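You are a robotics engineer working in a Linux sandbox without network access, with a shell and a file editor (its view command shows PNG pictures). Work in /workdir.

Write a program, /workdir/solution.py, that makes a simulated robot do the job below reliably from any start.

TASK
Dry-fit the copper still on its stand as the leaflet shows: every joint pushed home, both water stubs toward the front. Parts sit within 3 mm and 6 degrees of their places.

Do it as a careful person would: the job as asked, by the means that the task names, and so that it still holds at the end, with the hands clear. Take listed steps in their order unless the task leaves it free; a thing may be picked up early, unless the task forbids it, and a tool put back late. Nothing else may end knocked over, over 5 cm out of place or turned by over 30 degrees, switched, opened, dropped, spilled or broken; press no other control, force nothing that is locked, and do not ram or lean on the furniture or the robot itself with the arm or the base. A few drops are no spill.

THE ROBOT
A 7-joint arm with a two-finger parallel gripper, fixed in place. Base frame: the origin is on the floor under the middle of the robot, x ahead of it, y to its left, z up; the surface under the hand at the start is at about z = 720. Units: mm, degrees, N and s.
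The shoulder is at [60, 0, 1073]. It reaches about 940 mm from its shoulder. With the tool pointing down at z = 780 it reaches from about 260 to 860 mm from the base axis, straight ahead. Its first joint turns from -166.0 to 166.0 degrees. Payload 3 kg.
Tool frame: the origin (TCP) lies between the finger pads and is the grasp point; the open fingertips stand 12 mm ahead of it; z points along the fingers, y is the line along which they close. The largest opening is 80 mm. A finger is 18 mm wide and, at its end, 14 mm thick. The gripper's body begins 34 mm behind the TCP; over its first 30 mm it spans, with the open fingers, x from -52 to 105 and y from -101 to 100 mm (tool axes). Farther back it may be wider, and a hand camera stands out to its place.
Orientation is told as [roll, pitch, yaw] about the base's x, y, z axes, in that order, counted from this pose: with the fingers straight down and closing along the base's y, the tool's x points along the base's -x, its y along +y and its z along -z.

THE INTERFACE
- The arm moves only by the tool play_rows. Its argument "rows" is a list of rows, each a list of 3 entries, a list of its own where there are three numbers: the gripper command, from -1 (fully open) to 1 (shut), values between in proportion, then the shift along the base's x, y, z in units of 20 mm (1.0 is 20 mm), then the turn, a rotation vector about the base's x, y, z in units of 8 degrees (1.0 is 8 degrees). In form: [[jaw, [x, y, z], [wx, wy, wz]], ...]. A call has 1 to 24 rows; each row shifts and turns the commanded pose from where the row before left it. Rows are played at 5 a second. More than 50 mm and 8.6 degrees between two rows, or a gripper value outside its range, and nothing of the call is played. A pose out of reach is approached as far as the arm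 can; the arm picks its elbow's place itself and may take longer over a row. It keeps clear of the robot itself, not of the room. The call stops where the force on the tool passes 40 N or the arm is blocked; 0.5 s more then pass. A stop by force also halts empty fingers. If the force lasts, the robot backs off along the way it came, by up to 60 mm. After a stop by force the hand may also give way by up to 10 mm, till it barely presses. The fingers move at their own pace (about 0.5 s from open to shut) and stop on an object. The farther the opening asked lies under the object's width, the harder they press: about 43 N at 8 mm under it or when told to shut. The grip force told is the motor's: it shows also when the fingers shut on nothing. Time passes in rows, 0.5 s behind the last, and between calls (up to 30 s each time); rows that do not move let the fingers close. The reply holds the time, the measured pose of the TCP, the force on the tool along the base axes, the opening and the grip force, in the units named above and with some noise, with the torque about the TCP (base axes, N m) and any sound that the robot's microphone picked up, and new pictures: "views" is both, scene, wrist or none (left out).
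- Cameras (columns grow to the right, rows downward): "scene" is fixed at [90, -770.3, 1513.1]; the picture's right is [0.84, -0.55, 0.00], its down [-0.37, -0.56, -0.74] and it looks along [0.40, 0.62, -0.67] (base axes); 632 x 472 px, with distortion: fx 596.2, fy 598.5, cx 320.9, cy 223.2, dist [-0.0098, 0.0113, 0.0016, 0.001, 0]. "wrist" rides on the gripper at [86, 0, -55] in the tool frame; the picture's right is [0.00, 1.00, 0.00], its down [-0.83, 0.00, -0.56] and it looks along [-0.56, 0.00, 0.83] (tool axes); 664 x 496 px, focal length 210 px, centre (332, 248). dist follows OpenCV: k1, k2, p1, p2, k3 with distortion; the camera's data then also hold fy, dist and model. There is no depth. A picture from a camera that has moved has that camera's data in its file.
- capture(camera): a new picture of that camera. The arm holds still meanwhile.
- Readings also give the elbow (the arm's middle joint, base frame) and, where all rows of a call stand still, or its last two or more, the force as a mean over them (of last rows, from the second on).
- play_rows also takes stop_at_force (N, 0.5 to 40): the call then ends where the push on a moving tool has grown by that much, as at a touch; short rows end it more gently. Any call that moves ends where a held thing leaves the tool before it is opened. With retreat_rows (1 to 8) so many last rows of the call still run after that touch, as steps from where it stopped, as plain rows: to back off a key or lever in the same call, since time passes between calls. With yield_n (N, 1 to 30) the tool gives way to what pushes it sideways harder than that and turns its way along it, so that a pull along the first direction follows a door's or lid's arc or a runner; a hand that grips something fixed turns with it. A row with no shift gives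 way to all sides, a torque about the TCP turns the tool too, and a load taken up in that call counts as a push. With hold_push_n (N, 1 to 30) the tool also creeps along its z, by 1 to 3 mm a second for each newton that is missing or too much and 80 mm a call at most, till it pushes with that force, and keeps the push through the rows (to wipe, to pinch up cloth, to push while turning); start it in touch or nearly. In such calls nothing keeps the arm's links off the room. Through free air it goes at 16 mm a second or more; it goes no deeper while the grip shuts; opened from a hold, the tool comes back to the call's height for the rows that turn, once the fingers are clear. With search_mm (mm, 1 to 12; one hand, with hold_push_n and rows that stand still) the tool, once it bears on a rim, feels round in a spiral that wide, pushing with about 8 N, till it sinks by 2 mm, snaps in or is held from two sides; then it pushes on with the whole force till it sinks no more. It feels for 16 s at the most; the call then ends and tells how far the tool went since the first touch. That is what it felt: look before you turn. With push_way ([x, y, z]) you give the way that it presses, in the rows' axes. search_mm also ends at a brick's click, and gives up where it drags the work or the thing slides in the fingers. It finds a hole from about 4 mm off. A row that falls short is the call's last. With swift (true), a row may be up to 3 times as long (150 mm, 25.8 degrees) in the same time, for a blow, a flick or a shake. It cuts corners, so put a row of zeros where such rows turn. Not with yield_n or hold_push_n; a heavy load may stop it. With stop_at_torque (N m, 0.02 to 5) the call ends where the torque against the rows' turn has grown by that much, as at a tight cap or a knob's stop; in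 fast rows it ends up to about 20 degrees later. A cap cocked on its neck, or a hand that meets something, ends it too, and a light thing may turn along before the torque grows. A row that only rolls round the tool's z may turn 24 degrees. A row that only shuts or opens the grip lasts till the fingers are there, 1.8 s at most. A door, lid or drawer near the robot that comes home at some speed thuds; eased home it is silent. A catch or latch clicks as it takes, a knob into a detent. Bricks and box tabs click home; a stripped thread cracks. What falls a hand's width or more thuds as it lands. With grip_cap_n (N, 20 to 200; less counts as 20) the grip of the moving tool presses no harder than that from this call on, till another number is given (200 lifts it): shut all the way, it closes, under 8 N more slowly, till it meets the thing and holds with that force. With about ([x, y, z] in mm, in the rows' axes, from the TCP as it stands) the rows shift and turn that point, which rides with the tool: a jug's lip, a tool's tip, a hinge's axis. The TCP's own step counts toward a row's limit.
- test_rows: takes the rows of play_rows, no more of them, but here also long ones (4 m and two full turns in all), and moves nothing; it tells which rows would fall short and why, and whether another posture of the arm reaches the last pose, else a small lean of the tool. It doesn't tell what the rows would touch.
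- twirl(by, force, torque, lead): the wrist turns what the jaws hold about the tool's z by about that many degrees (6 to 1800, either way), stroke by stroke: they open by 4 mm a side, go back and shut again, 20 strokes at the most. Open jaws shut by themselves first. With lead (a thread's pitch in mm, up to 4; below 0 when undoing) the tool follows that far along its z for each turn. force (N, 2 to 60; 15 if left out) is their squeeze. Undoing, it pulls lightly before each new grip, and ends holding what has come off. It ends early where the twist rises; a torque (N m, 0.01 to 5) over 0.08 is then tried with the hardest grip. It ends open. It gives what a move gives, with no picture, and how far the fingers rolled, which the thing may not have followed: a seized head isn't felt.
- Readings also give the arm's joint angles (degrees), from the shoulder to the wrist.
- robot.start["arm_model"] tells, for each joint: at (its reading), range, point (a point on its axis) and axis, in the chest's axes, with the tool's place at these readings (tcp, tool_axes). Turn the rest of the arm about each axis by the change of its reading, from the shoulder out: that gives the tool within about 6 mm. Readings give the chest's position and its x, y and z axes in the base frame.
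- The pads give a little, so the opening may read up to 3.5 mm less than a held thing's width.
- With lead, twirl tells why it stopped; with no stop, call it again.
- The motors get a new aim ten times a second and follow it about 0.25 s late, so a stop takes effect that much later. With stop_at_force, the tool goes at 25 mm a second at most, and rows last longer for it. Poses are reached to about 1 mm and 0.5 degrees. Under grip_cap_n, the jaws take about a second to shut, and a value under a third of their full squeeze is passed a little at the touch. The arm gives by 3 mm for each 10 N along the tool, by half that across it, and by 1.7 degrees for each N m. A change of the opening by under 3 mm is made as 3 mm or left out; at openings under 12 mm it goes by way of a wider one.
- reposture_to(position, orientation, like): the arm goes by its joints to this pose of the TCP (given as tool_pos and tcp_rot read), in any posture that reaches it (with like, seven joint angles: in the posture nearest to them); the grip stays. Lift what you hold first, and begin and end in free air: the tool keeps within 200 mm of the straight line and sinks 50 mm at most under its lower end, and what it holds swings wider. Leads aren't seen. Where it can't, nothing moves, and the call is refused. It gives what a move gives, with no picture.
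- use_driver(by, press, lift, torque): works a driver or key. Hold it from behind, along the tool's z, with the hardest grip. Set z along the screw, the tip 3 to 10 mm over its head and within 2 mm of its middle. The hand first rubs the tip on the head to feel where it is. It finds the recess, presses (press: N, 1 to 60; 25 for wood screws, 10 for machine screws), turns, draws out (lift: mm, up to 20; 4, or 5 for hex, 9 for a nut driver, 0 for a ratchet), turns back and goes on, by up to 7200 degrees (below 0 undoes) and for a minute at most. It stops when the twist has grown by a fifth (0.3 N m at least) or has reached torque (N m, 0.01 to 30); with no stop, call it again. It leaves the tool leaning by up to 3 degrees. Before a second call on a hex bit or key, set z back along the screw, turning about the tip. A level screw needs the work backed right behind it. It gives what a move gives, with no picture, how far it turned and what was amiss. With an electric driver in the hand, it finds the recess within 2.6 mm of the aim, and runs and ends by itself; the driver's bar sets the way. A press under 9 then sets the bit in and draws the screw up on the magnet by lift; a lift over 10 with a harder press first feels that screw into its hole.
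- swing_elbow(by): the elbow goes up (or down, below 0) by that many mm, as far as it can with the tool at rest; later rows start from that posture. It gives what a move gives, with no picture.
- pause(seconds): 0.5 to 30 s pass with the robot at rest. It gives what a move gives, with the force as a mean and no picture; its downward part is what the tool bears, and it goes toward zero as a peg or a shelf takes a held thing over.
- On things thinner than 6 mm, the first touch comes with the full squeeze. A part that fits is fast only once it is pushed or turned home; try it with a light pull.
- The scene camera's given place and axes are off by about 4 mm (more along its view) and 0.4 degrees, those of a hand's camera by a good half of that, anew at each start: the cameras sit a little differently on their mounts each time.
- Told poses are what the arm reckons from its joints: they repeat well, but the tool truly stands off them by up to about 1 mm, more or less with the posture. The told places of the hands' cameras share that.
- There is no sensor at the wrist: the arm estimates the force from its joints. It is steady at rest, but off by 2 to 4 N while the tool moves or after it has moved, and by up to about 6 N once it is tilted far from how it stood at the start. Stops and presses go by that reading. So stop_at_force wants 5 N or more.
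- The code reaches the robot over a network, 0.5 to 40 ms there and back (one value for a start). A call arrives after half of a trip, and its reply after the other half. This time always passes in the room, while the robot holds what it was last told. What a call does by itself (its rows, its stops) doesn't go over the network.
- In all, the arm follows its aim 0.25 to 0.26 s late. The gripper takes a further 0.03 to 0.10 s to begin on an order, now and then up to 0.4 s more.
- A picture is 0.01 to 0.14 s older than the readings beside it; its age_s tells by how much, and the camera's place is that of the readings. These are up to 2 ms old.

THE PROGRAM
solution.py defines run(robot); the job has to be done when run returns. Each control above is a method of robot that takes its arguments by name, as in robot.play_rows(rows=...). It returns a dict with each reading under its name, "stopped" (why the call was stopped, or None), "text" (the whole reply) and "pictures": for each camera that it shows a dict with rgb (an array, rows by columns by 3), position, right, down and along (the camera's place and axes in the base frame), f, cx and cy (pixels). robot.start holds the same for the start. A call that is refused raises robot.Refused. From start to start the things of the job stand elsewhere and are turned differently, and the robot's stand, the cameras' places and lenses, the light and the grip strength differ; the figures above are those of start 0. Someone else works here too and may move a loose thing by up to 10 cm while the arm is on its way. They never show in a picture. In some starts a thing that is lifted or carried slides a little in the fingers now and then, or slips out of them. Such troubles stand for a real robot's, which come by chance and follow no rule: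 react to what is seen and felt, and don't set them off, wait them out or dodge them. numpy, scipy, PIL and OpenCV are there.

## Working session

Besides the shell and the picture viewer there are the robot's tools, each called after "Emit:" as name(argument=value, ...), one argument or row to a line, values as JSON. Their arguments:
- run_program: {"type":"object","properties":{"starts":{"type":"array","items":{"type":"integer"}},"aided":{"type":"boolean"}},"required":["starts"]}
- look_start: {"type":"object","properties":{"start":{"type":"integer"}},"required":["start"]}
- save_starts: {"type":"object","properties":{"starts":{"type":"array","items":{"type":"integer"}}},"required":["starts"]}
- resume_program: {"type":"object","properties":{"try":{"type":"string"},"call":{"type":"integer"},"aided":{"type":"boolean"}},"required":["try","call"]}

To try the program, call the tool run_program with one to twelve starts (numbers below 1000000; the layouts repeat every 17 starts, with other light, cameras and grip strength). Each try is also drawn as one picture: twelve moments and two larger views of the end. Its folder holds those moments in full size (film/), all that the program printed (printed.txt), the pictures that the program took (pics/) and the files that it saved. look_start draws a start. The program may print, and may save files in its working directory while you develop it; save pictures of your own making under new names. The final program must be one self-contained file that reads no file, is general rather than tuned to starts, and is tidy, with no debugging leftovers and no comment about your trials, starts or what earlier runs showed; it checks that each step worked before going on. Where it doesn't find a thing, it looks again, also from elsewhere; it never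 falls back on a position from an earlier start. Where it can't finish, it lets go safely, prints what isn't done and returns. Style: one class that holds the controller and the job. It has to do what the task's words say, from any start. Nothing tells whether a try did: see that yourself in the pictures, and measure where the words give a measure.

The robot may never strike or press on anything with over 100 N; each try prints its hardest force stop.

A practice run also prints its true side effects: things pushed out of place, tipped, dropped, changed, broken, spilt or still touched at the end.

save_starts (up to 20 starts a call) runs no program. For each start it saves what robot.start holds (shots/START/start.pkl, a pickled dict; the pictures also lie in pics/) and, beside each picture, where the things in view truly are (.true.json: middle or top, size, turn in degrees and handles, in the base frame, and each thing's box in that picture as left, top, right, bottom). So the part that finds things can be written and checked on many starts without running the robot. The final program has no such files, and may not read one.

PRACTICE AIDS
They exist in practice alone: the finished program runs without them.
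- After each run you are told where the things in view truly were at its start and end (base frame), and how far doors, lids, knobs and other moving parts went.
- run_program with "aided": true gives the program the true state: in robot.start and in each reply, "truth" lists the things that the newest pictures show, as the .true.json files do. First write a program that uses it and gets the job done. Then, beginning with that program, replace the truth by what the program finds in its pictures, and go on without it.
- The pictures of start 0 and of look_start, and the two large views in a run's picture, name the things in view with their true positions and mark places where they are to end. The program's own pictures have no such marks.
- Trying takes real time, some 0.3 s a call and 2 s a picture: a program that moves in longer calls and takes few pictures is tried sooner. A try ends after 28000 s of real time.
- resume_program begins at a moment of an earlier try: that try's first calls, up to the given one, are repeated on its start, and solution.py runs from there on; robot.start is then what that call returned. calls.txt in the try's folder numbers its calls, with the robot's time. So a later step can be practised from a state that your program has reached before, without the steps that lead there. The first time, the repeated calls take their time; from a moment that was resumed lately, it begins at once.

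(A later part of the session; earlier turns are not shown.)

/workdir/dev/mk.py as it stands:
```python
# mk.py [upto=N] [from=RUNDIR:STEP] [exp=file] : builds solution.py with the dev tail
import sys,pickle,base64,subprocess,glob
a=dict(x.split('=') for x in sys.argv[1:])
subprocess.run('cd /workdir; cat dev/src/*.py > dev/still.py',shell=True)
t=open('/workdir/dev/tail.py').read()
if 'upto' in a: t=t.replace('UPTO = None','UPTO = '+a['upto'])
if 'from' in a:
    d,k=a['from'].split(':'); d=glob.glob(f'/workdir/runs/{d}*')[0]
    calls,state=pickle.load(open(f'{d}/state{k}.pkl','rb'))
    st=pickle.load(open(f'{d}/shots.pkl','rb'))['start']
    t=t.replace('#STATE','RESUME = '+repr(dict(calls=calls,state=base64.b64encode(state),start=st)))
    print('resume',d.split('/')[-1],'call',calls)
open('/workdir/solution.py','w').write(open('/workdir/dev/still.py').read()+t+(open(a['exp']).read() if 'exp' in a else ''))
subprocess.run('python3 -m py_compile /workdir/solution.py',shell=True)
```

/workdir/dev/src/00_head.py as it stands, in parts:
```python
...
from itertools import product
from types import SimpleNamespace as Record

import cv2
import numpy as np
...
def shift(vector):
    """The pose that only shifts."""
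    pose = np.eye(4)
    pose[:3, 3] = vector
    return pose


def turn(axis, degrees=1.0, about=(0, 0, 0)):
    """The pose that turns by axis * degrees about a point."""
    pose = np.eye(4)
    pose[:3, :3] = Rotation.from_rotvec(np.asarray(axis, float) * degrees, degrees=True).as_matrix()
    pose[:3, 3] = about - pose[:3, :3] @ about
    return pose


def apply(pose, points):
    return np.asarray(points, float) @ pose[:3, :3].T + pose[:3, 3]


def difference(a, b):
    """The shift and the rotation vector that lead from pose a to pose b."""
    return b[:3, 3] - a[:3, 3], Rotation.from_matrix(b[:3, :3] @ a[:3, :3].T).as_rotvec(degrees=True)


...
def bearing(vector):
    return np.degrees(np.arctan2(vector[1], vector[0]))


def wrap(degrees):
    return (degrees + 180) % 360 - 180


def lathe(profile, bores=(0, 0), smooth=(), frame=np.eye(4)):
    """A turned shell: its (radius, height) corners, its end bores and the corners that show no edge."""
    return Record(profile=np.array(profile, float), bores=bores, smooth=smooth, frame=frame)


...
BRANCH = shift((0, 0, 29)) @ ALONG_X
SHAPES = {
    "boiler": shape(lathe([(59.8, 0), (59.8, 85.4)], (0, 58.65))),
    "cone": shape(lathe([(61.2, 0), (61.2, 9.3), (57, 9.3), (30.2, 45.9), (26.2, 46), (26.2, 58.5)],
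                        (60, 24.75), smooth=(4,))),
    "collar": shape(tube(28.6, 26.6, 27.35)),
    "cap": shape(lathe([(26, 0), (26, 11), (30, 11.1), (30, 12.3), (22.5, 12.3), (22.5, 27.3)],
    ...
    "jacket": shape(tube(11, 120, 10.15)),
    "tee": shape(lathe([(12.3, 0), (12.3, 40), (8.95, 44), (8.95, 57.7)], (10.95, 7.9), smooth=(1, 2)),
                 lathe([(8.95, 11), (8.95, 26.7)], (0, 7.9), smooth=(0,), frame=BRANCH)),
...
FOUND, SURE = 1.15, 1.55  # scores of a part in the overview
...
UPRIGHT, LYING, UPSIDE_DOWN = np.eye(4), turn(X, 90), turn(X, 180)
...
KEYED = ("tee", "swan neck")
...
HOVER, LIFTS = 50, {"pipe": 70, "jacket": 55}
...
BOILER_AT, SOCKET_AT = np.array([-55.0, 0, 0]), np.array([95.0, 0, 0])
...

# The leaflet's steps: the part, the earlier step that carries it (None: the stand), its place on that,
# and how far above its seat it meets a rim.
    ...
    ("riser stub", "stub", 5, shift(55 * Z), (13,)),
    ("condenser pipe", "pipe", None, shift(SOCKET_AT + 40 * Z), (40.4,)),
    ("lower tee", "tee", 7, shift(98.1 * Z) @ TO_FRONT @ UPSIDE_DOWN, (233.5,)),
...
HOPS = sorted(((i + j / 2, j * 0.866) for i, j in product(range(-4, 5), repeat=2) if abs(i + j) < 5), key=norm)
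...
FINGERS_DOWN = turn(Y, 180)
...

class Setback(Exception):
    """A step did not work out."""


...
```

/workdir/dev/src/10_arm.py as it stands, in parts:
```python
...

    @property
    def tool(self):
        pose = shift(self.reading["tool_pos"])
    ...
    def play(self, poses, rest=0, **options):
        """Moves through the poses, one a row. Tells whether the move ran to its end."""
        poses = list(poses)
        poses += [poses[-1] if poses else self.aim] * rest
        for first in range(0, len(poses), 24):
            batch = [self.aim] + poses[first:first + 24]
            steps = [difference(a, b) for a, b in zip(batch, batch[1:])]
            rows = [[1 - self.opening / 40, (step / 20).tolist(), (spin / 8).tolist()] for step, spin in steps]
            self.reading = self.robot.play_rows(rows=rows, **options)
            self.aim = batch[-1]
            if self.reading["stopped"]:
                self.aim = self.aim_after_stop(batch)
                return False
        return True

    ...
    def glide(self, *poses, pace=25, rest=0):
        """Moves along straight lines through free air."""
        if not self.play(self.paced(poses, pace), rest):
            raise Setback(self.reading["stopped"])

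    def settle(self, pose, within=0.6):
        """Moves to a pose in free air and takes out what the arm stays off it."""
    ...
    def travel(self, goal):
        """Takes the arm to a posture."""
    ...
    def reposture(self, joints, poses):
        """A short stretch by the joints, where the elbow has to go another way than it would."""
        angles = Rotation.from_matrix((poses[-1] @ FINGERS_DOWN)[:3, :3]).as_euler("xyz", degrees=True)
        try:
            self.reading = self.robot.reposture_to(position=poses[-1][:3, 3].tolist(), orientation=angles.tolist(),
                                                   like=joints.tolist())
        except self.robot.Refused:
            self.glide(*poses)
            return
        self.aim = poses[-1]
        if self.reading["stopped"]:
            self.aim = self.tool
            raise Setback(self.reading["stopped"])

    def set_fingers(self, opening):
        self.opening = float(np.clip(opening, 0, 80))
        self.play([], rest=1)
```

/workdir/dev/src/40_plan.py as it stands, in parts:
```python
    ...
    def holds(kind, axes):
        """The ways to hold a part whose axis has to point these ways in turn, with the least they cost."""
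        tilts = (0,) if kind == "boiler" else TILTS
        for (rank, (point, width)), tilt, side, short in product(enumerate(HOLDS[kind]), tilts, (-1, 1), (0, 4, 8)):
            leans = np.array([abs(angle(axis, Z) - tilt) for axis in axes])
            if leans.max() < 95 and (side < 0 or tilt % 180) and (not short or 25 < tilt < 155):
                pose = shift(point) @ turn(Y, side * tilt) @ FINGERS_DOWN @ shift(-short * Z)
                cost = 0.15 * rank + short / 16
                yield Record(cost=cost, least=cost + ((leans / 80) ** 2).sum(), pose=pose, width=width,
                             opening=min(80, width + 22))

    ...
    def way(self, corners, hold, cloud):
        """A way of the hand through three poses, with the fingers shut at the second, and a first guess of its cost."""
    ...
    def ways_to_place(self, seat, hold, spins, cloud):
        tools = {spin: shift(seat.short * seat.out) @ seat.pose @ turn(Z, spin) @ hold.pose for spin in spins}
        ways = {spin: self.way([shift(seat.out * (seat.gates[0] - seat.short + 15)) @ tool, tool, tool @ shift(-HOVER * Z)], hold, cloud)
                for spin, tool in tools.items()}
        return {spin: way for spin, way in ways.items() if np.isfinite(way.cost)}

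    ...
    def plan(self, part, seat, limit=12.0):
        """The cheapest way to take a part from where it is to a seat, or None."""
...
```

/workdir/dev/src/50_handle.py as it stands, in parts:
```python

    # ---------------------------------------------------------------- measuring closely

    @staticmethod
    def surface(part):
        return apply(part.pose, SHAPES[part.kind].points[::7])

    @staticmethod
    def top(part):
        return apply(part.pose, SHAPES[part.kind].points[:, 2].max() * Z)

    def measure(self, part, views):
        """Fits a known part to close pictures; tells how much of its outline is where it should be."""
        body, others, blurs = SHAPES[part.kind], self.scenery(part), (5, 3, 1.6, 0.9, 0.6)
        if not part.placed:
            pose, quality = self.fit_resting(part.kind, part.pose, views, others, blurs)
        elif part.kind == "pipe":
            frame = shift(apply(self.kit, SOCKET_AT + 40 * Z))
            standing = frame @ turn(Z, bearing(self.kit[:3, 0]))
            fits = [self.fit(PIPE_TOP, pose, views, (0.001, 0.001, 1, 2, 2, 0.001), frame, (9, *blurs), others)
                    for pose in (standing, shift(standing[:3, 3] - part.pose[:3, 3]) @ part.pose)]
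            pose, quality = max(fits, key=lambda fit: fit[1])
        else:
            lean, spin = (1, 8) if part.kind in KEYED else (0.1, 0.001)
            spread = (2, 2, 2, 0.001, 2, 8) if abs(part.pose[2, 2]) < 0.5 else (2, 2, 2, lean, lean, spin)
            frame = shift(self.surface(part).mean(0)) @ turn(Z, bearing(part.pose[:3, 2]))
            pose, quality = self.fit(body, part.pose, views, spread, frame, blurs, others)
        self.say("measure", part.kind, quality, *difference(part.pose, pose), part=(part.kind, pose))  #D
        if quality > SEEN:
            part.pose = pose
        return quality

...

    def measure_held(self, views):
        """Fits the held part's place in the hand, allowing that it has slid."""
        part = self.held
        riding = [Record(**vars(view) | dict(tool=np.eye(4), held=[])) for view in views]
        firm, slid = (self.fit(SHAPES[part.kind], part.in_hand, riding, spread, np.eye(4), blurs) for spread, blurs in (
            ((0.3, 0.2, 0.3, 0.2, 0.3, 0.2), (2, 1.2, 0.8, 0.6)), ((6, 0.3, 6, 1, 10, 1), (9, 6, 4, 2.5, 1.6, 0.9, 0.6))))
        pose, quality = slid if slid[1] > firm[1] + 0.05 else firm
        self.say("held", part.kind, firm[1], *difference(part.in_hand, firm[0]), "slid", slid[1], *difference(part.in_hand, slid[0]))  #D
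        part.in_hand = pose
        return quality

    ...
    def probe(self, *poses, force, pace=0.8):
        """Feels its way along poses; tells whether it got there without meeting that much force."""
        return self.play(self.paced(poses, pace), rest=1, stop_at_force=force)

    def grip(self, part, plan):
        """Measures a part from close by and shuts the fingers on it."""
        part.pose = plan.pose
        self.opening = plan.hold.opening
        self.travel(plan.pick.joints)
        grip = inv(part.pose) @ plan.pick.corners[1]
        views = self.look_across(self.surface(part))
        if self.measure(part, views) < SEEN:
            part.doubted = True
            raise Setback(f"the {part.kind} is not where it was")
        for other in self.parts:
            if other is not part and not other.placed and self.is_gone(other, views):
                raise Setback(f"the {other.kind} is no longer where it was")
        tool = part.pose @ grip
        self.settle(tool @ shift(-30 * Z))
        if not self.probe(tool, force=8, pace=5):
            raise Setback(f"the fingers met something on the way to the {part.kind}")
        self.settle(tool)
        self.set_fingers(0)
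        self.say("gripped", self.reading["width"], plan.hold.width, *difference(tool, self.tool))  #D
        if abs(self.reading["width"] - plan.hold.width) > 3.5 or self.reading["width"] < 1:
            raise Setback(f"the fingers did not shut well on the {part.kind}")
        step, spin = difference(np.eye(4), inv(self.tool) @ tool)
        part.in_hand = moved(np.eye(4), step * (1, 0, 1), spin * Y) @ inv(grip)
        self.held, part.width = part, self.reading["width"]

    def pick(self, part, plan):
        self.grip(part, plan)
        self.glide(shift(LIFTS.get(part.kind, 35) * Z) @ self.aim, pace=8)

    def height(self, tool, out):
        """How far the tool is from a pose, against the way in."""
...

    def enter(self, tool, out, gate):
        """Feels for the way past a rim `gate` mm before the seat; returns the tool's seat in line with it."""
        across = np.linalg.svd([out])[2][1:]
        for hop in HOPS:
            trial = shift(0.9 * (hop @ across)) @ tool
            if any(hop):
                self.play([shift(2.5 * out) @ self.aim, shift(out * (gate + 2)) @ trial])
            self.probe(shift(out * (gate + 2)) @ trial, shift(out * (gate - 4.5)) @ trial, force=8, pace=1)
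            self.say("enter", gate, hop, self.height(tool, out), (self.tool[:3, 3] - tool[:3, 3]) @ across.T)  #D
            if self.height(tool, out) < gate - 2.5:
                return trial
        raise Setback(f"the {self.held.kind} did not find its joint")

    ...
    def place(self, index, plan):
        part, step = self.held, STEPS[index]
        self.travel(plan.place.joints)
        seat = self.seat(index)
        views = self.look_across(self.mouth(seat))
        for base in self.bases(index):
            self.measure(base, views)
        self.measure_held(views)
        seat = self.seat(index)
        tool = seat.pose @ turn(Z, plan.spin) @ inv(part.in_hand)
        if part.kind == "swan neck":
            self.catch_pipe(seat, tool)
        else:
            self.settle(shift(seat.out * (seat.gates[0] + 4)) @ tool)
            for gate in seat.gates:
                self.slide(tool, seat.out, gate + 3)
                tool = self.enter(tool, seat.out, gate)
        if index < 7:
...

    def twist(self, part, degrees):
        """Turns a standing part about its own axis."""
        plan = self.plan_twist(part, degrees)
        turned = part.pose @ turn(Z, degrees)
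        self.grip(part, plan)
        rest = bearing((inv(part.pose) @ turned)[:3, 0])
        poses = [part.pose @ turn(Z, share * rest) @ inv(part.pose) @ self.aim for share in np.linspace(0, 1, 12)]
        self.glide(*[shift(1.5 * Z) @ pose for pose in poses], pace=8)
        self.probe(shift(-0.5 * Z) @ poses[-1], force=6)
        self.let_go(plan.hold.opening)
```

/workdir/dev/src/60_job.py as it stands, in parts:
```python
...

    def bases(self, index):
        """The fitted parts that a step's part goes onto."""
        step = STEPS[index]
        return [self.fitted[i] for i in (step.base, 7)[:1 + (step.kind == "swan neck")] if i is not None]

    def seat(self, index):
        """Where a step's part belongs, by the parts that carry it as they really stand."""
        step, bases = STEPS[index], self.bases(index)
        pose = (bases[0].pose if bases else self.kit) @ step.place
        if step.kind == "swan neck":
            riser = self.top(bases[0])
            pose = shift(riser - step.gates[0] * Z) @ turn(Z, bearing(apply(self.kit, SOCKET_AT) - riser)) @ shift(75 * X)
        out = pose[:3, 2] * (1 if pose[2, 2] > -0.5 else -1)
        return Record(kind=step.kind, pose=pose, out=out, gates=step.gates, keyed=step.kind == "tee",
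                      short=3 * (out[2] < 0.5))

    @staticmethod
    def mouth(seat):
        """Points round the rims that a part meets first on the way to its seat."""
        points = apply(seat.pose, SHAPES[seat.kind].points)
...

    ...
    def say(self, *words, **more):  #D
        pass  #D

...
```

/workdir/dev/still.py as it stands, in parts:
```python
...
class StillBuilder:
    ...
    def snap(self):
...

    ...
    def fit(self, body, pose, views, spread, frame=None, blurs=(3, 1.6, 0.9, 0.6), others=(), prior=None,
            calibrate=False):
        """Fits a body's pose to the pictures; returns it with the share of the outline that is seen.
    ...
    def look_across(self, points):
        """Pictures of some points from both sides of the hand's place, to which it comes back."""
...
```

```bash
cd /workdir
python3 - <<'E'
def sub(p,a,b,n=1):
    p='/workdir/dev/src/'+p; s=open(p).read(); assert a in s,(p,a); open(p,'w').write(s.replace(a,b))
def cut(p,a,b,new):
    p='/workdir/dev/src/'+p; s=open(p).read(); i=s.index(a); j=s.index(b,i) if b else len(s); open(p,'w').write(s[:i]+new+s[j:])
cut('10_arm.py','''    @property
    def tool(self)''','''    @property
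    def joints''','''    @staticmethod
    def pose_of(position, angles):
        pose = shift(position)
        pose[:3, :3] = Rotation.from_euler("xyz", angles, degrees=True).as_matrix()
        return pose @ FINGERS_DOWN

    @staticmethod
    def told(pose):
        """A tool pose as the robot keeps it: position and angles in tenths."""
        with catch_warnings():
            simplefilter("ignore")
            angles = Rotation.from_matrix((pose @ FINGERS_DOWN)[:3, :3]).as_euler("xyz", degrees=True)
        return pose[:3, 3].round(1).tolist(), angles.round(1).tolist()

    @property
    def tool(self):
        return self.pose_of(self.reading["tool_pos"], self.reading["tcp_rot"])

''')
sub('00_head.py','as Record\n','as Record\nfrom warnings import catch_warnings, simplefilter\n')
sub('10_arm.py','batch = [self.aim] + poses[first:first + 24]','batch = [self.pose_of(*self.told(pose)) for pose in [self.aim] + poses[first:first + 24]]')
cut('10_arm.py','''        angles = Rotation.from_matrix((poses[-1]''','''        except self.robot.Refused''','''        position, angles = self.told(poses[-1])
        try:
            self.reading = self.robot.reposture_to(position=position, orientation=angles, like=joints.tolist())
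''')
sub('00_head.py','''lathe([(12.3, 0), (12.3, 40), (8.95, 44), (8.95, 57.7)], (10.95, 7.9)''','''lathe([(12.35, 0), (12.35, 40), (8.95, 44), (8.95, 57.7)], (11.15, 7.95)''')
cut('00_head.py',"# The leaflet's steps","HOPS =",'''# The leaflet's steps: the part, the earlier steps whose parts it goes onto (none: the stand), its place
# on the first of them, and how far before its seat it has to get past a rim.
TO_FRONT = turn(Z, -90)
RISER, PIPE, LOWER_TEE, JACKET, UPPER_TEE = 6, 7, 8, 10, 11
STEPS = [Record(name=name, kind=kind, bases=bases, place=place, gates=gates) for name, kind, bases, place, gates in (
    ("boiler", "boiler", (), shift(BOILER_AT + 10 * Z), (12,)),
    ("vapour cone", "cone", (0,), shift(77 * Z), (8.4,)),
    ("collar", "collar", (1,), shift(46 * Z), (12.5,)),
    ("cap", "cap", (2,), shift(15.2 * Z), (11.4,)),
    ("column tube", "column", (3,), shift(12 * Z), (15.3,)),
    ("reducer", "reducer", (4,), shift(52.7 * Z), (27.6,)),
    ("riser stub", "stub", (5,), shift(55.7 * Z), (12.3,)),
    ("condenser pipe", "pipe", (), shift(SOCKET_AT + 40.3 * Z), (40.1,)),
    ("lower tee", "tee", (PIPE,), shift(97.8 * Z) @ TO_FRONT @ UPSIDE_DOWN, (233.8,)),
    ("lower water stub", "stub", (LOWER_TEE,), BRANCH @ shift(15 * Z), (11.7,)),
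    ("water jacket", "jacket", (PIPE, LOWER_TEE), shift(78.8 * Z), (195.1, 19)),
    ("upper tee", "tee", (PIPE, JACKET), shift(179.8 * Z) @ TO_FRONT, (94.1, 19)),
    ("upper water stub", "stub", (UPPER_TEE,), BRANCH @ shift(15 * Z), (11.7,)),
    ("swan neck", "swan neck", (RISER, PIPE), shift((75, 0, 33)), (13,)))]
''')
sub('40_plan.py','shift(seat.short * seat.out) @ seat.pose @ turn','seat.pose @ turn')
sub('40_plan.py','(seat.gates[0] - seat.short + 15))','(seat.gates[0] + 15))')
sub('40_plan.py','short / 16','short / 10')
cut('60_job.py','    def bases(self','    @staticmethod\n    def mouth','''    def seat(self, index):
        """Where a step's part belongs, by the parts that carry it as they really stand."""
        step = STEPS[index]
        bases = [self.fitted[base] for base in step.bases]
        pose = (bases[0].pose if bases else self.kit) @ step.place
        if step.kind == "swan neck":
            riser = self.top(bases[0])
            pose = shift(riser - step.gates[0] * Z) @ turn(Z, bearing(apply(self.kit, SOCKET_AT) - riser)) @ shift(75 * X)
        elif len(bases) > 1:
            pose = shift(pose[:3, 2] * (self.top(bases[1])[2] - step.gates[1] - pose[2, 3])) @ pose
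        out = pose[:3, 2] * (1 if pose[2, 2] > -0.5 else -1)
        return Record(kind=step.kind, bases=bases, pose=pose, out=out, gates=step.gates, keyed=step.kind == "tee")

''')
sub('50_handle.py','''        return apply(part.pose, SHAPES[part.kind].points[:, 2].max() * Z)
''','''        """The upper end of a standing part's axis."""
        return apply(part.pose, (part.pose[2, 2] > 0) * SHAPES[part.kind].points[:, 2].max() * Z)
''')
sub('50_handle.py','lean, spin = (1, 8) if part.kind in KEYED else (0.1, 0.001)','lean, spin = (1.5, 8) if part.kind in KEYED else (1 if part.kind == "jacket" else 0.1, 0.001)')
sub('50_handle.py','SOCKET_AT + 40 * Z','SOCKET_AT + 40.3 * Z')
cut('50_handle.py','    def measure_held','    # ------','''    def fit_in_hand(self, pose, views, spread, blurs=(2, 1.2, 0.8, 0.6), frame=np.eye(4)):
        riding = [Record(**vars(view) | dict(tool=np.eye(4), held=[])) for view in views]
        return self.fit(SHAPES[self.held.kind], pose, riding, spread, frame, blurs)

    def measure_held(self, views):
        """Finds out whether the held part has slid since it was gripped, and fits its place in the hand."""
        part = self.held
        kept = self.fit_in_hand(part.looked, views, (0.1,) * 6)[1]
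        pose, quality = self.fit_in_hand(part.looked, views, SLIDING, (9, 6, 4, 2.5, 1.6, 0.9, 0.6))
        slide = pose @ inv(part.looked)
        points = apply(part.looked, SHAPES[part.kind].points)
        self.say("held", part.kind, kept, quality, *difference(part.looked, pose), "bias", *difference(part.in_hand, part.looked))  #D
        if quality > kept + 0.06 and norm(apply(slide, points) - points, axis=1).max() > 0.8:
            part.in_hand, part.looked = slide @ part.in_hand, pose
            self.say("SLID")  #D
        before = part.in_hand  #D
        part.in_hand = self.fit_in_hand(part.in_hand, views, (0.2, 0.2, 0.01, 0.02, 0.02, 0.02), frame=SIGHT_LINE)[0]
        self.say("   firm", difference(before, part.in_hand)[0])  #D

''')
sub('00_head.py','''

class Setback''','''SIGHT_LINE = turn(Y, -57)
SLIDING = (6, 0.3, 6, 0.5, 4, 0.5)  # how far a part may shift and turn between the pads


class Setback''')
sub('50_handle.py','''        self.held, part.width = part, self.reading["width"]
''','''        self.held, part.width = part, self.reading["width"]
''')
sub('50_handle.py','''        self.grip(part, plan)
        self.glide(shift(LIFTS''','''        self.grip(part, plan)
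        part.looked = self.fit_in_hand(part.in_hand, [self.snap()], SLIDING)[0]
        self.glide(shift(LIFTS''')
cut('50_handle.py','    def enter(self','    def twist(self','''    def enter(self, tool, out, gate, guess=np.zeros(3), pivot=None):
        """Feels for the way past a rim `gate` mm before the seat; returns the tool's seat in line with it.

        The part's foot is tried at places round the guess: shifted there, or swung there about a pivot.
        """
        across = np.linalg.svd([out])[2][1:]
        for hop in HOPS[:19]:
            aside = guess + 0.7 * (hop @ across)
            if pivot is None:
                trial = shift(aside) @ tool
            else:
                trial = turn(np.degrees(np.cross(aside, out)) / pivot, about=apply(tool @ self.held.in_hand, pivot * Z)) @ tool
            if any(hop):
                self.play([shift(2.5 * out) @ self.aim])
            self.settle(shift(out * (gate + 2.5)) @ trial, within=0.5)
            self.probe(shift(out * (gate - 5)) @ trial, force=8, pace=1)
            self.say("enter", gate, aside, self.height(trial, out), (self.tool[:3, 3] - trial[:3, 3]) @ across.T)  #D
            if self.height(trial, out) < gate - 2.7:
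                return trial
        self.play([shift(4 * out) @ self.aim])
        raise Setback(f"the {self.held.kind} did not find its joint")

    def slide(self, tool, out, height):
        """Slides the held part along its guide to that far before the seat."""
        if self.height(tool, out) > height + 2:
            self.probe(shift(out * height) @ tool, force=10, pace=5)
            self.say("slid", height, self.height(tool, out), self.reading["stopped"])  #D

    def push_home(self, tool, out):
        for force in (12, 22):
            self.probe(shift(-12 * out) @ tool, force=force, pace=1)
            self.say("push", force, self.height(tool, out), bool(self.reading["stopped"]))  #D
            if self.height(tool, out) < 1.5:
                return
        if abs(self.height(tool, out)) > 6:
            raise Setback(f"the {self.held.kind} did not go home")

    def let_go(self, opening):
        part = self.held
        part.pose = self.tool @ part.in_hand
        self.held = None
        self.set_fingers(opening)
        self.glide(self.aim @ shift(-HOVER * Z), pace=12)

    def line_up(self, index, spin):
        """Measures a step's seat and the held part; returns the seat and the tool's pose there."""
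        seat = self.seat(index)
        views = self.look_across(self.mouth(seat))
        for base in seat.bases:
            self.measure(base, views)
        self.measure_held(views)
        seat = self.seat(index)
        return seat, seat.pose @ turn(Z, spin) @ inv(self.held.in_hand)

    def lower_in(self, index, spin):
        """Lowers a part onto the part or the pipe under it."""
        seat, tool = self.line_up(index, spin)
        entered = self.enter(tool, seat.out, seat.gates[0])
        if len(seat.gates) > 1:
            guess = self.top(seat.bases[1]) - seat.pose[:3, 3] - seat.gates[1] * seat.out
            self.slide(tool, seat.out, seat.gates[1] + 3)
            self.enter(tool, seat.out, seat.gates[1], guess * min(1, 2.2 / norm(guess)), 51 if seat.keyed else None)
        elif index <= RISER:
            drift = (apply(self.kit, BOILER_AT) - seat.pose[:3, 3]) * (1, 1, 0)
            tool = shift(drift * min(1, 0.8 / (norm(drift) + 1e-9))) @ entered
        self.slide(tool, seat.out, 2)
        self.push_home(tool, seat.out)
        return seat

    def plug_in(self, index, spin):
        """Pushes a water stub into its tee, which gives way a little and can turn; looks anew after a miss."""
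        stand_off = self.aim
        for hop in HOPS[:7]:
            seat, tool = self.line_up(index, spin)
            trial = shift(0.5 * (hop @ seat.pose[:3, :2].T)) @ tool
            self.settle(shift(seat.out * (seat.gates[0] + 2.5)) @ trial, within=0.5)
            self.probe(shift(-3 * seat.out) @ trial, force=7, pace=1)
            self.say("plug", hop, self.height(tool, seat.out), bool(self.reading["stopped"]))  #D
            if self.height(tool, seat.out) < 3.5:
                break
            self.glide(shift(seat.out * (seat.gates[0] + 5)) @ trial, stand_off, pace=5)
        else:
            raise Setback("the stub did not find its joint")
        axis = apply(seat.bases[0].pose, BRANCH[:3, 3])
        square = turn(Z, wrap(bearing(-self.kit[:3, 1]) - bearing(seat.out)), about=axis)
        self.glide(square @ self.aim, pace=1)
        self.push_home(square @ tool, square[:3, :3] @ seat.out)
        return seat

    def bridge(self, index, spin):
        """Sets one end of the swan neck on the pipe, which can rock, then the other on the riser."""
        seat, tool = self.line_up(index, spin)
        end, gate = apply(seat.pose, 75 * X), seat.gates[0]
        dipped = turn(seat.pose[:3, 1], 3, about=end) @ tool
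        lean = (self.top(seat.bases[1]) - end) * (1, 1, 0)
        self.say("catch", lean)  #D
        self.settle(shift(lean + (gate + 3) * Z) @ dipped, within=0.5)
        self.probe(shift(lean + (gate - 5) * Z) @ dipped, force=8, pace=1)
        self.say("caught", self.height(dipped, Z))  #D
        self.settle(shift((gate - 5) * Z) @ dipped, within=0.5)
        self.probe(shift((gate - 5) * Z) @ tool, force=8, pace=0.5)
        self.say("levelled", self.height(tool, Z))  #D
        self.push_home(tool, Z)
        return seat

    def place(self, index, plan):
        part, step = self.held, STEPS[index]
        self.travel(plan.place.joints)
        join = self.bridge if part.kind == "swan neck" else self.plug_in if step.place[2, 2] ** 2 < 0.5 else self.lower_in
        seat = join(index, plan.spin)
        self.let_go(plan.hold.opening)
        part.placed = True
        if part.kind not in KEYED:
            part.pose = seat.pose
        views = self.look_across(self.surface(part))
        for each in seat.bases[index <= RISER:] + [part]:
            self.measure(each, views)
        self.fitted[index] = part
        self.say("placed", step.name, *difference(self.seat(index).pose, part.pose))  #D

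''')
E
python3 dev/mk.py from=012_start0:8
```

```text
resume 012_start0 call 314
```

Emit:
resume_program(
  try="012_start0",
  call=314,
  aided=true,
)

```text
start 0: the program ran to its end; ended at 851 s after 250 calls; force stops 0; side effects: none; picture: runs/015_start0/film.png
truly, at the start (base frame, mm): riveted copper boiler middle [579.0, 306.0, 774.0], turned 149.0 degrees; vapour cone middle [339.0, 268.0, 761.0], turned 165.0 degrees; still collar middle [565.0, 120.0, 745.0], turned -90.0 degrees; still cap middle [470.0, 120.0, 745.0], turned -90.0 degrees; column tube middle [344.0, -240.0, 772.0], turned -65.0 degrees; column reducer middle [380.0, 120.0, 766.0], turned -90.0 degrees; copper stub middle [491.0, -435.0, 755.0], turned -170.0 degrees; long condenser pipe middle [575.0, -390.0, 869.0], turned -90.0 degrees; jacket tee middle [490.0, -312.0, 761.0], turned -90.0 degrees; water jacket middle [575.0, -465.0, 792.0], turned -90.0 degrees; jacket tee middle [589.0, -544.0, 749.0], turned -28.0 degrees; copper stub middle [400.0, -335.0, 748.0], turned -90.0 degrees; copper stub middle [400.0, -405.0, 748.0], turned -90.0 degrees; swan neck middle [359.0, -20.0, 749.0], turned 75.0 degrees; still stand middle [500.0, -95.0, 772.0], turned -90.0 degrees; still kit board middle [465.0, -95.0, 751.0], turned -90.0 degrees
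truly, at the end (base frame, mm): riveted copper boiler middle [500.0, -40.0, 784.0], turned 149.0 degrees; vapour cone middle [500.0, -40.0, 848.0], turned 106.0 degrees; still collar middle [500.0, -40.0, 878.0], turned -45.0 degrees; still cap middle [500.0, -41.0, 893.0], turned 0.0 degrees; column tube middle [500.0, -41.0, 932.0], turned -110.0 degrees; column reducer middle [500.0, -41.0, 978.0], turned 165.0 degrees; copper stub middle [500.0, -41.0, 1023.0], turned -123.0 degrees; long condenser pipe middle [500.0, -191.0, 909.0], turned -150.0 degrees; jacket tee middle [493.0, -190.0, 841.0], turned 180.0 degrees; water jacket middle [501.0, -190.0, 911.0], turned -120.0 degrees; jacket tee middle [494.0, -191.0, 981.0], turned 180.0 degrees; copper stub middle [462.0, -190.0, 839.0], turned -87.0 degrees; copper stub middle [462.0, -191.0, 978.0], turned -76.0 degrees; swan neck middle [500.0, -116.0, 1050.0], turned -90.0 degrees; still stand middle [500.0, -95.0, 772.0], turned -90.0 degrees; still kit board middle [465.0, -95.0, 751.0], turned -90.0 degrees
fitted 14 t 851.4 real 1085 pics 46
```

```bash
cd /workdir; cat runs/015*/log.txt | cut -c1-230 | sed 's/  */ /g' | head -120
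```

```text
[322 444s 61r v2] measure tee 0.70 [ 0.18 0.33 -0.18] [ 0.04 0.08 -0.35] | est-true [-0.17 -0.3 -0.24] yaw -90.0/-90 tilt 180/179.9 F [-0. -0. 1.]
[326 450s 70r v2] gripped 24.60 24.60 [-0.21 -0.39 0.19] [0.05 0.06 0.14] F [-1. -1. 3.]
[330 455s 101r v2] plan lower tee 4.70 [-3.8 0. 3.76] [0.95 0. 0.31] 0 F [-0. -3. 1.]
[336 476s 123r v4] measure tee 0.64 [0.29 0.3 0.02] [ 0. 0.01 -0.14] | est-true [-0.09 -0.38 -0.41] yaw -135.0/-135 tilt 180/179.8 F [ 2. -2. 3.]
[344 485s 134r v4] gripped 24.10 24.60 [ 0.75 -0.21 0.02] [-0.09 0.31 -0.17] F [ 1. -2. 3.]
[353 497s 169r v7] measure pipe 0.65 [ 0. 0. -0.3] [0.03 0.07 0. ] | est-true [ 0.02 -0.26 -0.73] yaw -150.0/-90 tilt 0/0.1 F [ 0. -4. 1.]
[353 497s 169r v7] held tee 0.70 0.72 [ 0.11 0.04 -0.04] [ 0.04 -0.2 0.22] bias [-0.27 -0.06 -0.32] [ 0.21 -0.62 -0.39] F [ 0. -4. 1.]
[353 497s 170r v7] firm [-0.24 0.01 -0.37] F [ 0. -4. 1.]
[356 502s 182r v7] enter 233.80 [0. 0. 0.] 229.00 [-0.1 -0.15] F [ 2. -2. 1.]
[358 513s 234r v7] slid 2 1.80 None F [ 0. -1. 2.]
[359 515s 245r v7] push 12 -0.00 True F [ 2. -1. 3.]
[366 522s 258r v9] measure pipe 0.00 [-0. -0. 0.54] [ 0.02 -0.1 -0. ] | est-true [-0.21 -0.31 -0.19] yaw -150.0/-90 tilt 0/0.0 F [ 1. -3. 2.]
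[366 522s 258r v9] measure tee 0.62 [-0.65 2.43 0.43] [-2.31 -0.5 0.66] | est-true [-0.67 -0.22 -0.33] yaw 180.0/-179 tilt 177/177.6 F [ 1. -3. 2.]
[366 522s 258r v9] placed lower tee [-0.73 2.32 0.43] [-2.34 -0.64 0.61] F [ 1. -3. 2.]
[366 522s 258r v9] === checkpoint 9 F [ 1. -3. 2.]
[366 522s 279r v9] plan lower water stub 2.83 [ 7.61 0. 25.47] [-0.95 0. -0.31] 315 F [ 1. -3. 2.]
[373 554s 312r v11] measure stub 0.64 [ 0.13 -0.28 0.39] [-0. 0.16 -2.06] | est-true [-0.25 -0.23 -0.28] yaw -90.0/0 tilt 90/89.9 F [-0. -2. 0.]
[379 561s 322r v11] gripped 14.50 15.80 [0. 0.31 0.47] [-0.19 0.06 -0.24] F [ 0. -2. 2.]
[388 571s 349r v14] measure tee 0.57 [-0.39 -0.14 -0.13] [ 0.14 -0.22 -1.17] | est-true [-0.97 -0.15 -0.5 ] yaw 180.0/179 tilt 177/177.7 F [ 0. -3. 2.]
[388 571s 349r v14] held stub 0.56 0.57 [ 1.47 0.01 -0.66] [-0.02 0.04 -0.07] bias [ 0.22 0.03 -0.75] [0. 0.48 0.07] F [ 0. -3. 2.]
[388 571s 349r v14] firm [-0.24 0.09 -0.37] F [ 0. -3. 2.]
[390 576s 366r v14] plug [0. 0.] -1.92 False F [-3. -2. 3.]
[392 579s 380r v14] push 12 -2.47 True F [-5. -4. 4.]
[399 586s 396r v16] measure tee 0.54 [-2.15 -1.68 0.03] [ 2.07 -3.08 2.12] | est-true [-0.53 0. 0.19] yaw -180.0/-179 tilt 176/176.1 F [-1. -2. 2.]
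[399 586s 396r v16] measure stub 0.63 [-1.44 -0.93 -0.61] [-0.03 -8.1 0.59] | est-true [ 0.04 -0. 0.1 ] yaw -85.0/166 tilt 99/98.9 F [-1. -2. 2.]
[399 586s 396r v16] placed lower water stub [-0.91 0.19 0.13] [-1.96 -5.03 -1.67] F [-1. -2. 2.]
[399 586s 396r v16] === checkpoint 10 F [-1. -2. 2.]
[399 586s 401r v16] plan water jacket 2.75 [ 0. 0. 110.] [ 0.95 0. -0.31] -30 F [-1. -2. 2.]
[405 599s 419r v18] measure jacket 0.84 [-0.1 0.79 -0.23] [ 0.04 0.1 -0. ] | est-true [-0.03 0.13 -0.05] yaw -90.0/-90 tilt 0/0.0 F [ 2. -3. 2.]
[405 599s 419r v18] is_gone? tee 0.41 1 F [ 2. -3. 2.]
[412 607s 431r v18] gripped 21.00 22 [ 0.13 -0.03 0.15] [0.12 0.41 0.48] F [ 1. -3. 2.]
[422 620s 468r v21] measure pipe 0.63 [-0. -0. 0.5] [-0.23 -0.84 0. ] | est-true [ 0.01 0.28 -0.24] yaw -150.0/-90 tilt 1/0.8 F [ 2. -4. 1.]
[422 620s 468r v21] measure tee 0.00 [0. 0. 0.] [0. 0. 0.] | est-true [-0.53 0. 0.19] yaw -180.0/-179 tilt 176/176.1 F [ 2. -4. 1.]
[422 620s 468r v21] held jacket 0.81 0.81 [-0.01 0.08 0.15] [-0.01 -0.1 0.03] bias [-0.15 -0.66 -0.73] [ 0.11 0.42 -0.36] F [ 2. -4. 1.]
[422 620s 468r v21] firm [-0.06 -0.35 -0.09] F [ 2. -4. 1.]
[424 623s 478r v21] enter 195.10 [0. 0. 0.] 190.01 [-0.04 0.38] F [ 2. -1. 2.]
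[426 631s 498r v21] slid 22 21.80 None F [ 3. -2. 3.]
[429 636s 517r v21] enter 19 [-1.83 0.11 0. ] 13.59 [-0.39 0.12] F [ 3. -2. 2.]
[430 637s 523r v21] slid 2 2.10 None F [ 0. -2. 1.]
[431 639s 535r v21] push 12 0.38 True F [ 2. -2. 3.]
[438 646s 550r v23] measure pipe 0.88 [ 0. 0. -0.75] [ 0.31 -0.11 0. ] | est-true [-0.25 -0.46 -0.99] yaw -150.0/-90 tilt 1/0.9 F [ 1. -2. 3.]
[438 646s 550r v23] measure tee 0.57 [ 0.28 -0.35 -0.1 ] [ 0.82 0.9 -0.13] | est-true [-0.71 0.09 0.17] yaw 180.0/-179 tilt 177/177.0 F [ 1. -2. 3.]
[438 646s 550r v23] measure jacket 0.75 [-1.53 -0.33 -0.42] [ 0.34 -0.42 0. ] | est-true [-0.98 -0.4 -0.98] yaw -120.0/-90 tilt 2/1.2 F [ 1. -2. 3.]
[438 646s 550r v23] placed water jacket [-1.37 0.1 -0.32] [ 0.03 -0.31 -0. ] F [ 1. -2. 3.]
[438 646s 550r v23] === checkpoint 11 F [ 1. -2. 3.]
[438 646s 559r v23] plan upper tee 3.32 [ 6.3 0. 37.93] [-0.79 0. -0.62] 0 F [ 1. -2. 3.]
[447 669s 591r v25] measure tee 0.69 [-0.11 0.37 0.41] [ -0.02 -0.18 -18.81] | est-true [ 0.1 -0.7 -0.13] yaw -28.0/-28 tilt 0/0.2 F [ 3. -3. 2.]
[452 675s 600r v25] gripped 24.00 24.60 [ 0.29 0.09 -0.11] [0.08 0.24 0.16] F [ 0. -2. 0.]
[463 693s 649r v28] measure pipe 0.83 [-0. 0. 0.97] [-0.02 0.03 -0. ] | est-true [-0.18 -0.41 -0.02] yaw -150.0/-90 tilt 1/0.8 F [-1. -2. -1.]
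[463 693s 649r v28] measure jacket 0.00 [0. 0. 0.] [0. 0. 0.] | est-true [-0.98 -0.4 -0.98] yaw -120.0/-90 tilt 2/1.2 F [-1. -2. -1.]
[463 693s 649r v28] held tee 0.83 0.64 [-7.26 0.14 12.56] [0.17 4.53 0.16] bias [ 0.78 0.48 -0.54] [-0.59 -0.36 -0.05] F [-1. -2. -1.]
[463 693s 649r v28] firm [0.26 0.37 0.4 ] F [-1. -2. -1.]
[465 696s 657r v28] enter 94.10 [0. 0. 0.] 89.16 [-0.51 0.02] F [-2. 1. -1.]
[466 700s 669r v28] slid 22 22.25 None F [-3. -2. -1.]
[468 703s 686r v28] enter 19 [-2.15 -0.06 0. ] 14.42 [ 0.16 -0.4 ] F [-1. 1. 1.]
[469 704s 695r v28] slid 2 1.45 None F [-2. -0. 0.]
[470 706s 709r v28] push 12 0.44 True F [-2. 0. 1.]
[477 714s 724r v30] measure pipe 0.84 [ 0. -0. -0.08] [ 0.21 0.29 -0. ] | est-true [-0.5 0.1 -0.09] yaw -150.0/-90 tilt 1/0.6 F [-1. -0. 0.]
[477 714s 724r v30] measure jacket 0.68 [ 2.48 0.85 -0.71] [1.31 0.3 0. ] | est-true [-0.19 0.08 -1.7 ] yaw -120.0/-90 tilt 1/1.6 F [-1. -0. 0.]
[477 714s 724r v30] measure tee 0.68 [-0.25 -0.93 -0.03] [ 0.13 0.35 -2.75] | est-true [-0.68 -0.06 0.18] yaw 177.0/177 tilt 1/0.6 F [-1. -0. 0.]
[477 714s 724r v30] placed upper tee [-0.32 -0.24 1.14] [-0.06 -0.08 -2.68] F [-1. -0. 0.]
[477 714s 724r v30] === checkpoint 12 F [-1. -0. 0.]
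[477 714s 739r v30] plan upper water stub 2.28 [ 0. 0. 23.] [-1. 0. -0.] 105 F [-1. -0. 0.]
[485 739s 775r v32] measure stub 0.61 [ 0.28 0.78 -0.35] [0. 0.11 1.4 ] | est-true [-0.21 -0.11 -0.67] yaw -90.0/-0 tilt 90/89.9 F [-0. -2. -0.]
[489 744s 785r v32] gripped 14.50 15.80 [-0.29 -0.19 0.27] [-0. -0.29 -0.2 ] F [-0. -2. 1.]
[499 756s 820r v35] measure tee 0.55 [-0.33 -0.18 0.55] [-0.52 0.41 -0.36] | est-true [-0.8 -0.94 0.78] yaw 177.0/177 tilt 1/0.4 F [ 0. -2. 3.]
[499 756s 820r v35] held stub 0.69 0.71 [ 0.72 -0.05 -0.12] [ 0.01 -0.01 0.21] bias [ 0.39 0.07 -0.25] [0. 0.9 0. ] F [ 0. -2. 3.]
[499 756s 820r v35] firm [-0.09 0.17 -0.13] F [ 0. -2. 3.]
[504 764s 846r v35] plug [0. 0.] -2.28 False F [-2. -2. 3.]
[506 767s 869r v35] push 12 -9.31 False F [-8. -0. 3.]
[513 775s 889r v37] measure tee 0.59 [ 3.94 1.86 -0.01] [ 0.57 -3.17 0.62] | est-true [-0.45 0.55 0.32] yaw 180.0/178 tilt 4/3.4 F [-2. -2. 3.]
[513 775s 889r v37] measure stub 0.58 [ 1.65 0.05 -0.16] [-0.43 -7.92 2.09] | est-true [ 0.27 -0.08 0.47] yaw -75.0/-5 tilt 99/98.2 F [-2. -2. 3.]
[513 775s 889r v37] placed upper water stub [-0.7 -1.36 0.73] [-1.01 -4.76 1.41] F [-2. -2. 3.]
[513 775s 889r v37] === checkpoint 13 F [-2. -2. 3.]
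[513 775s 890r v37] plan swan neck 4.71 [30.66 0. 32.76] [-0.71 0. -0.71] 0 F [-2. -2. 3.]
[520 788s 911r v39] measure swan neck 0.67 [ 0.1 -0.66 -1.36] [-0.56 1.44 -0.26] | est-true [ 0.08 -0.79 -1.38] yaw 75.0/75 tilt 0/1.5 F [-1. -3. 1.]
[528 796s 929r v39] gripped 15.10 15.60 [ 0.53 0.63 -0.02] [-0.22 -0.02 0.15] F [-0. -4. 2.]
[539 818s 973r v42] measure stub 0.73 [-0.11 -0.08 -0.2 ] [0. 0. 0.] | est-true [-0.21 -0.64 -0.53] yaw -123.0/-90 tilt 0/0.1 F [ 0. -1. -3.]
[539 818s 973r v42] measure pipe 0.55 [0. 0. 0.12] [-0.24 0.11 0. ] | est-true [-0.23 -0.32 0.03] yaw -150.0/-90 tilt 1/0.4 F [ 0. -1. -3.]
[539 818s 973r v42] held swan neck 0.61 0.75 [ 1.67 0.07 -0.41] [-0.17 2.06 0.21] bias [ 0.31 -0.25 0.31] [ 0.29 0.26 -0.14] F [ 0. -1. -3.]
[539 818s 973r v42] SLID F [ 0. -1. -3.]
[539 818s 973r v42] firm [ 0.15 -0.24 0.23] F [ 0. -1. -3.]
[539 818s 973r v42] catch [-2.04 1.26 0. ] F [ 0. -1. -3.]
[541 822s 984r v42] caught 7.72 F [ 1. -2. -1.]
[546 828s 1022r v42] levelled 7.87 F [ 2. -2. -2.]
[547 832s 1047r v42] push 12 -0.93 True F [-1. -0. -0.]
[554 839s 1064r v44] measure stub 0.68 [-1.15 0.4 0.03] [-0. 0. 0.] | est-true [-1.36 -0.25 -0.51] yaw -123.0/-90 tilt 0/0.1 F [ 1. -0. -2.]
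[554 839s 1064r v44] measure pipe 0.62 [-0. 0. -0.3] [0.87 0.24 0. ] | est-true [-0.65 -1.41 -0.28] yaw -150.0/-90 tilt 0/0.9 F [ 1. -0. -2.]
[554 839s 1064r v44] measure swan neck 0.69 [-1.02 -0.28 1.14] [ 0.37 0.08 -0.22] | est-true [-0.67 -0.44 0.97] yaw -90.0/-90 tilt 0/0.1 F [ 1. -0. -2.]
[554 839s 1064r v44] placed swan neck [ 0.1 -0.29 0.43] [-0.11 -0.02 -0.61] F [ 1. -0. -2.]
[554 839s 1064r v44] === checkpoint 14 F [ 1. -0. -2.]
[563 851s 1084r v46] measure boiler 0.36 [-0.33 0.44 0.45] [-0.06 -0.12 -0. ] | est-true [-0.9 0.75 0.82] yaw 149.0/-90 tilt 0/0.1 F [-0. -3. -0.]
[563 851s 1084r v46] measure cone 0.69 [-0.22 -0.32 0.06] [-0. 0.01 0. ] | est-true [-0.2 -0.71 -0.43] yaw 106.0/-90 tilt 0/0.1 F [-0. -3. -0.]
[563 851s 1084r v46] measure collar 0.69 [ 0.21 -0.4 -1.58] [-0. -0.01 -0. ] | est-true [ 0.13 -0.6 -2.19] yaw -45.0/-90 tilt 0/0.1 F [-0. -3. -0.]
[563 851s 1084r v46] measure cap 0.54 [-1. -0.37 -0.17] [ 0.01 -0.01 0. ] | est-true [-0.66 -0.42 0.31] yaw 0.0/-90 tilt 0/0.1 F [-0. -3. -0.]
[563 851s 1084r v46] measure column 0.80 [-0.89 -1.15 0. ] [-0. -0. -0.] | est-true [-0.97 -0.92 -0.45] yaw -110.0/-90 tilt 0/0.2 F [-0. -3. -0.]
[563 851s 1084r v46] measure reducer 0.67 [-0.03 -0.38 -0.07] [ 0.02 -0. 0. ] | est-true [ 0.12 -0.44 -0.05] yaw 165.0/-90 tilt 0/0.1 F [-0. -3. -0.]
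[563 851s 1084r v46] measure stub 0.62 [ 0.19 -0.74 -5.1 ] [ 0. 0. -0.] | est-true [-1.16 -0.99 -5.6 ] yaw -123.0/-90 tilt 0/0.2 F [-0. -3. -0.]
[563 851s 1085r v46] measure pipe 0.67 [ 0. -0. 0.08] [-0.61 -0.18 0. ] | est-true [-1.09 0.05 -0.19] yaw -150.0/-90 tilt 0/0.5 F [-0. -3. -0.]
[563 851s 1085r v46] measure tee 0.52 [ 2.25 -0.54 0.84] [-0.26 2.4 -0.54] | est-true [-0.68 -0.53 0.28] yaw 180.0/-179 tilt 179/179.3 F [-0. -3. -0.]
[563 851s 1085r v46] measure stub 0.56 [ 1.47 -0.94 2.53] [ 0. 1.68 -1.42] | est-true [-0.58 -0.39 0.3 ] yaw -87.0/161 tilt 95/97.2 F [-0. -3. -0.]
[563 851s 1085r v46] measure jacket 0.75 [ 0.34 -0.61 -0.09] [-0.71 1.27 -0. ] | est-true [-0.52 -0.78 -1.78] yaw -120.0/-90 tilt 1/0.8 F [-0. -3. -0.]
[563 851s 1085r v46] measure tee 0.49 [-0.83 -0.77 0.04] [0.57 1.47 4.25] | est-true [-1.53 -0.13 -0.43] yaw 180.0/-178 tilt 3/2.1 F [-0. -3. -0.]
[563 851s 1085r v46] measure stub 0.58 [ 0.21 -0.47 0.4 ] [ 0. -0.05 0.72] | est-true [-0.52 0.17 -0.15] yaw -76.0/-4 tilt 99/98.2 F [-0. -3. -0.]
[563 851s 1085r v46] measure swan neck 0.75 [-0.19 0.02 -0.26] [ 0.1 1.21 -0.41] | est-true [-0.48 -0.46 0.71] yaw -90.0/-91 tilt 0/1.2 F [-0. -3. -0.]
```

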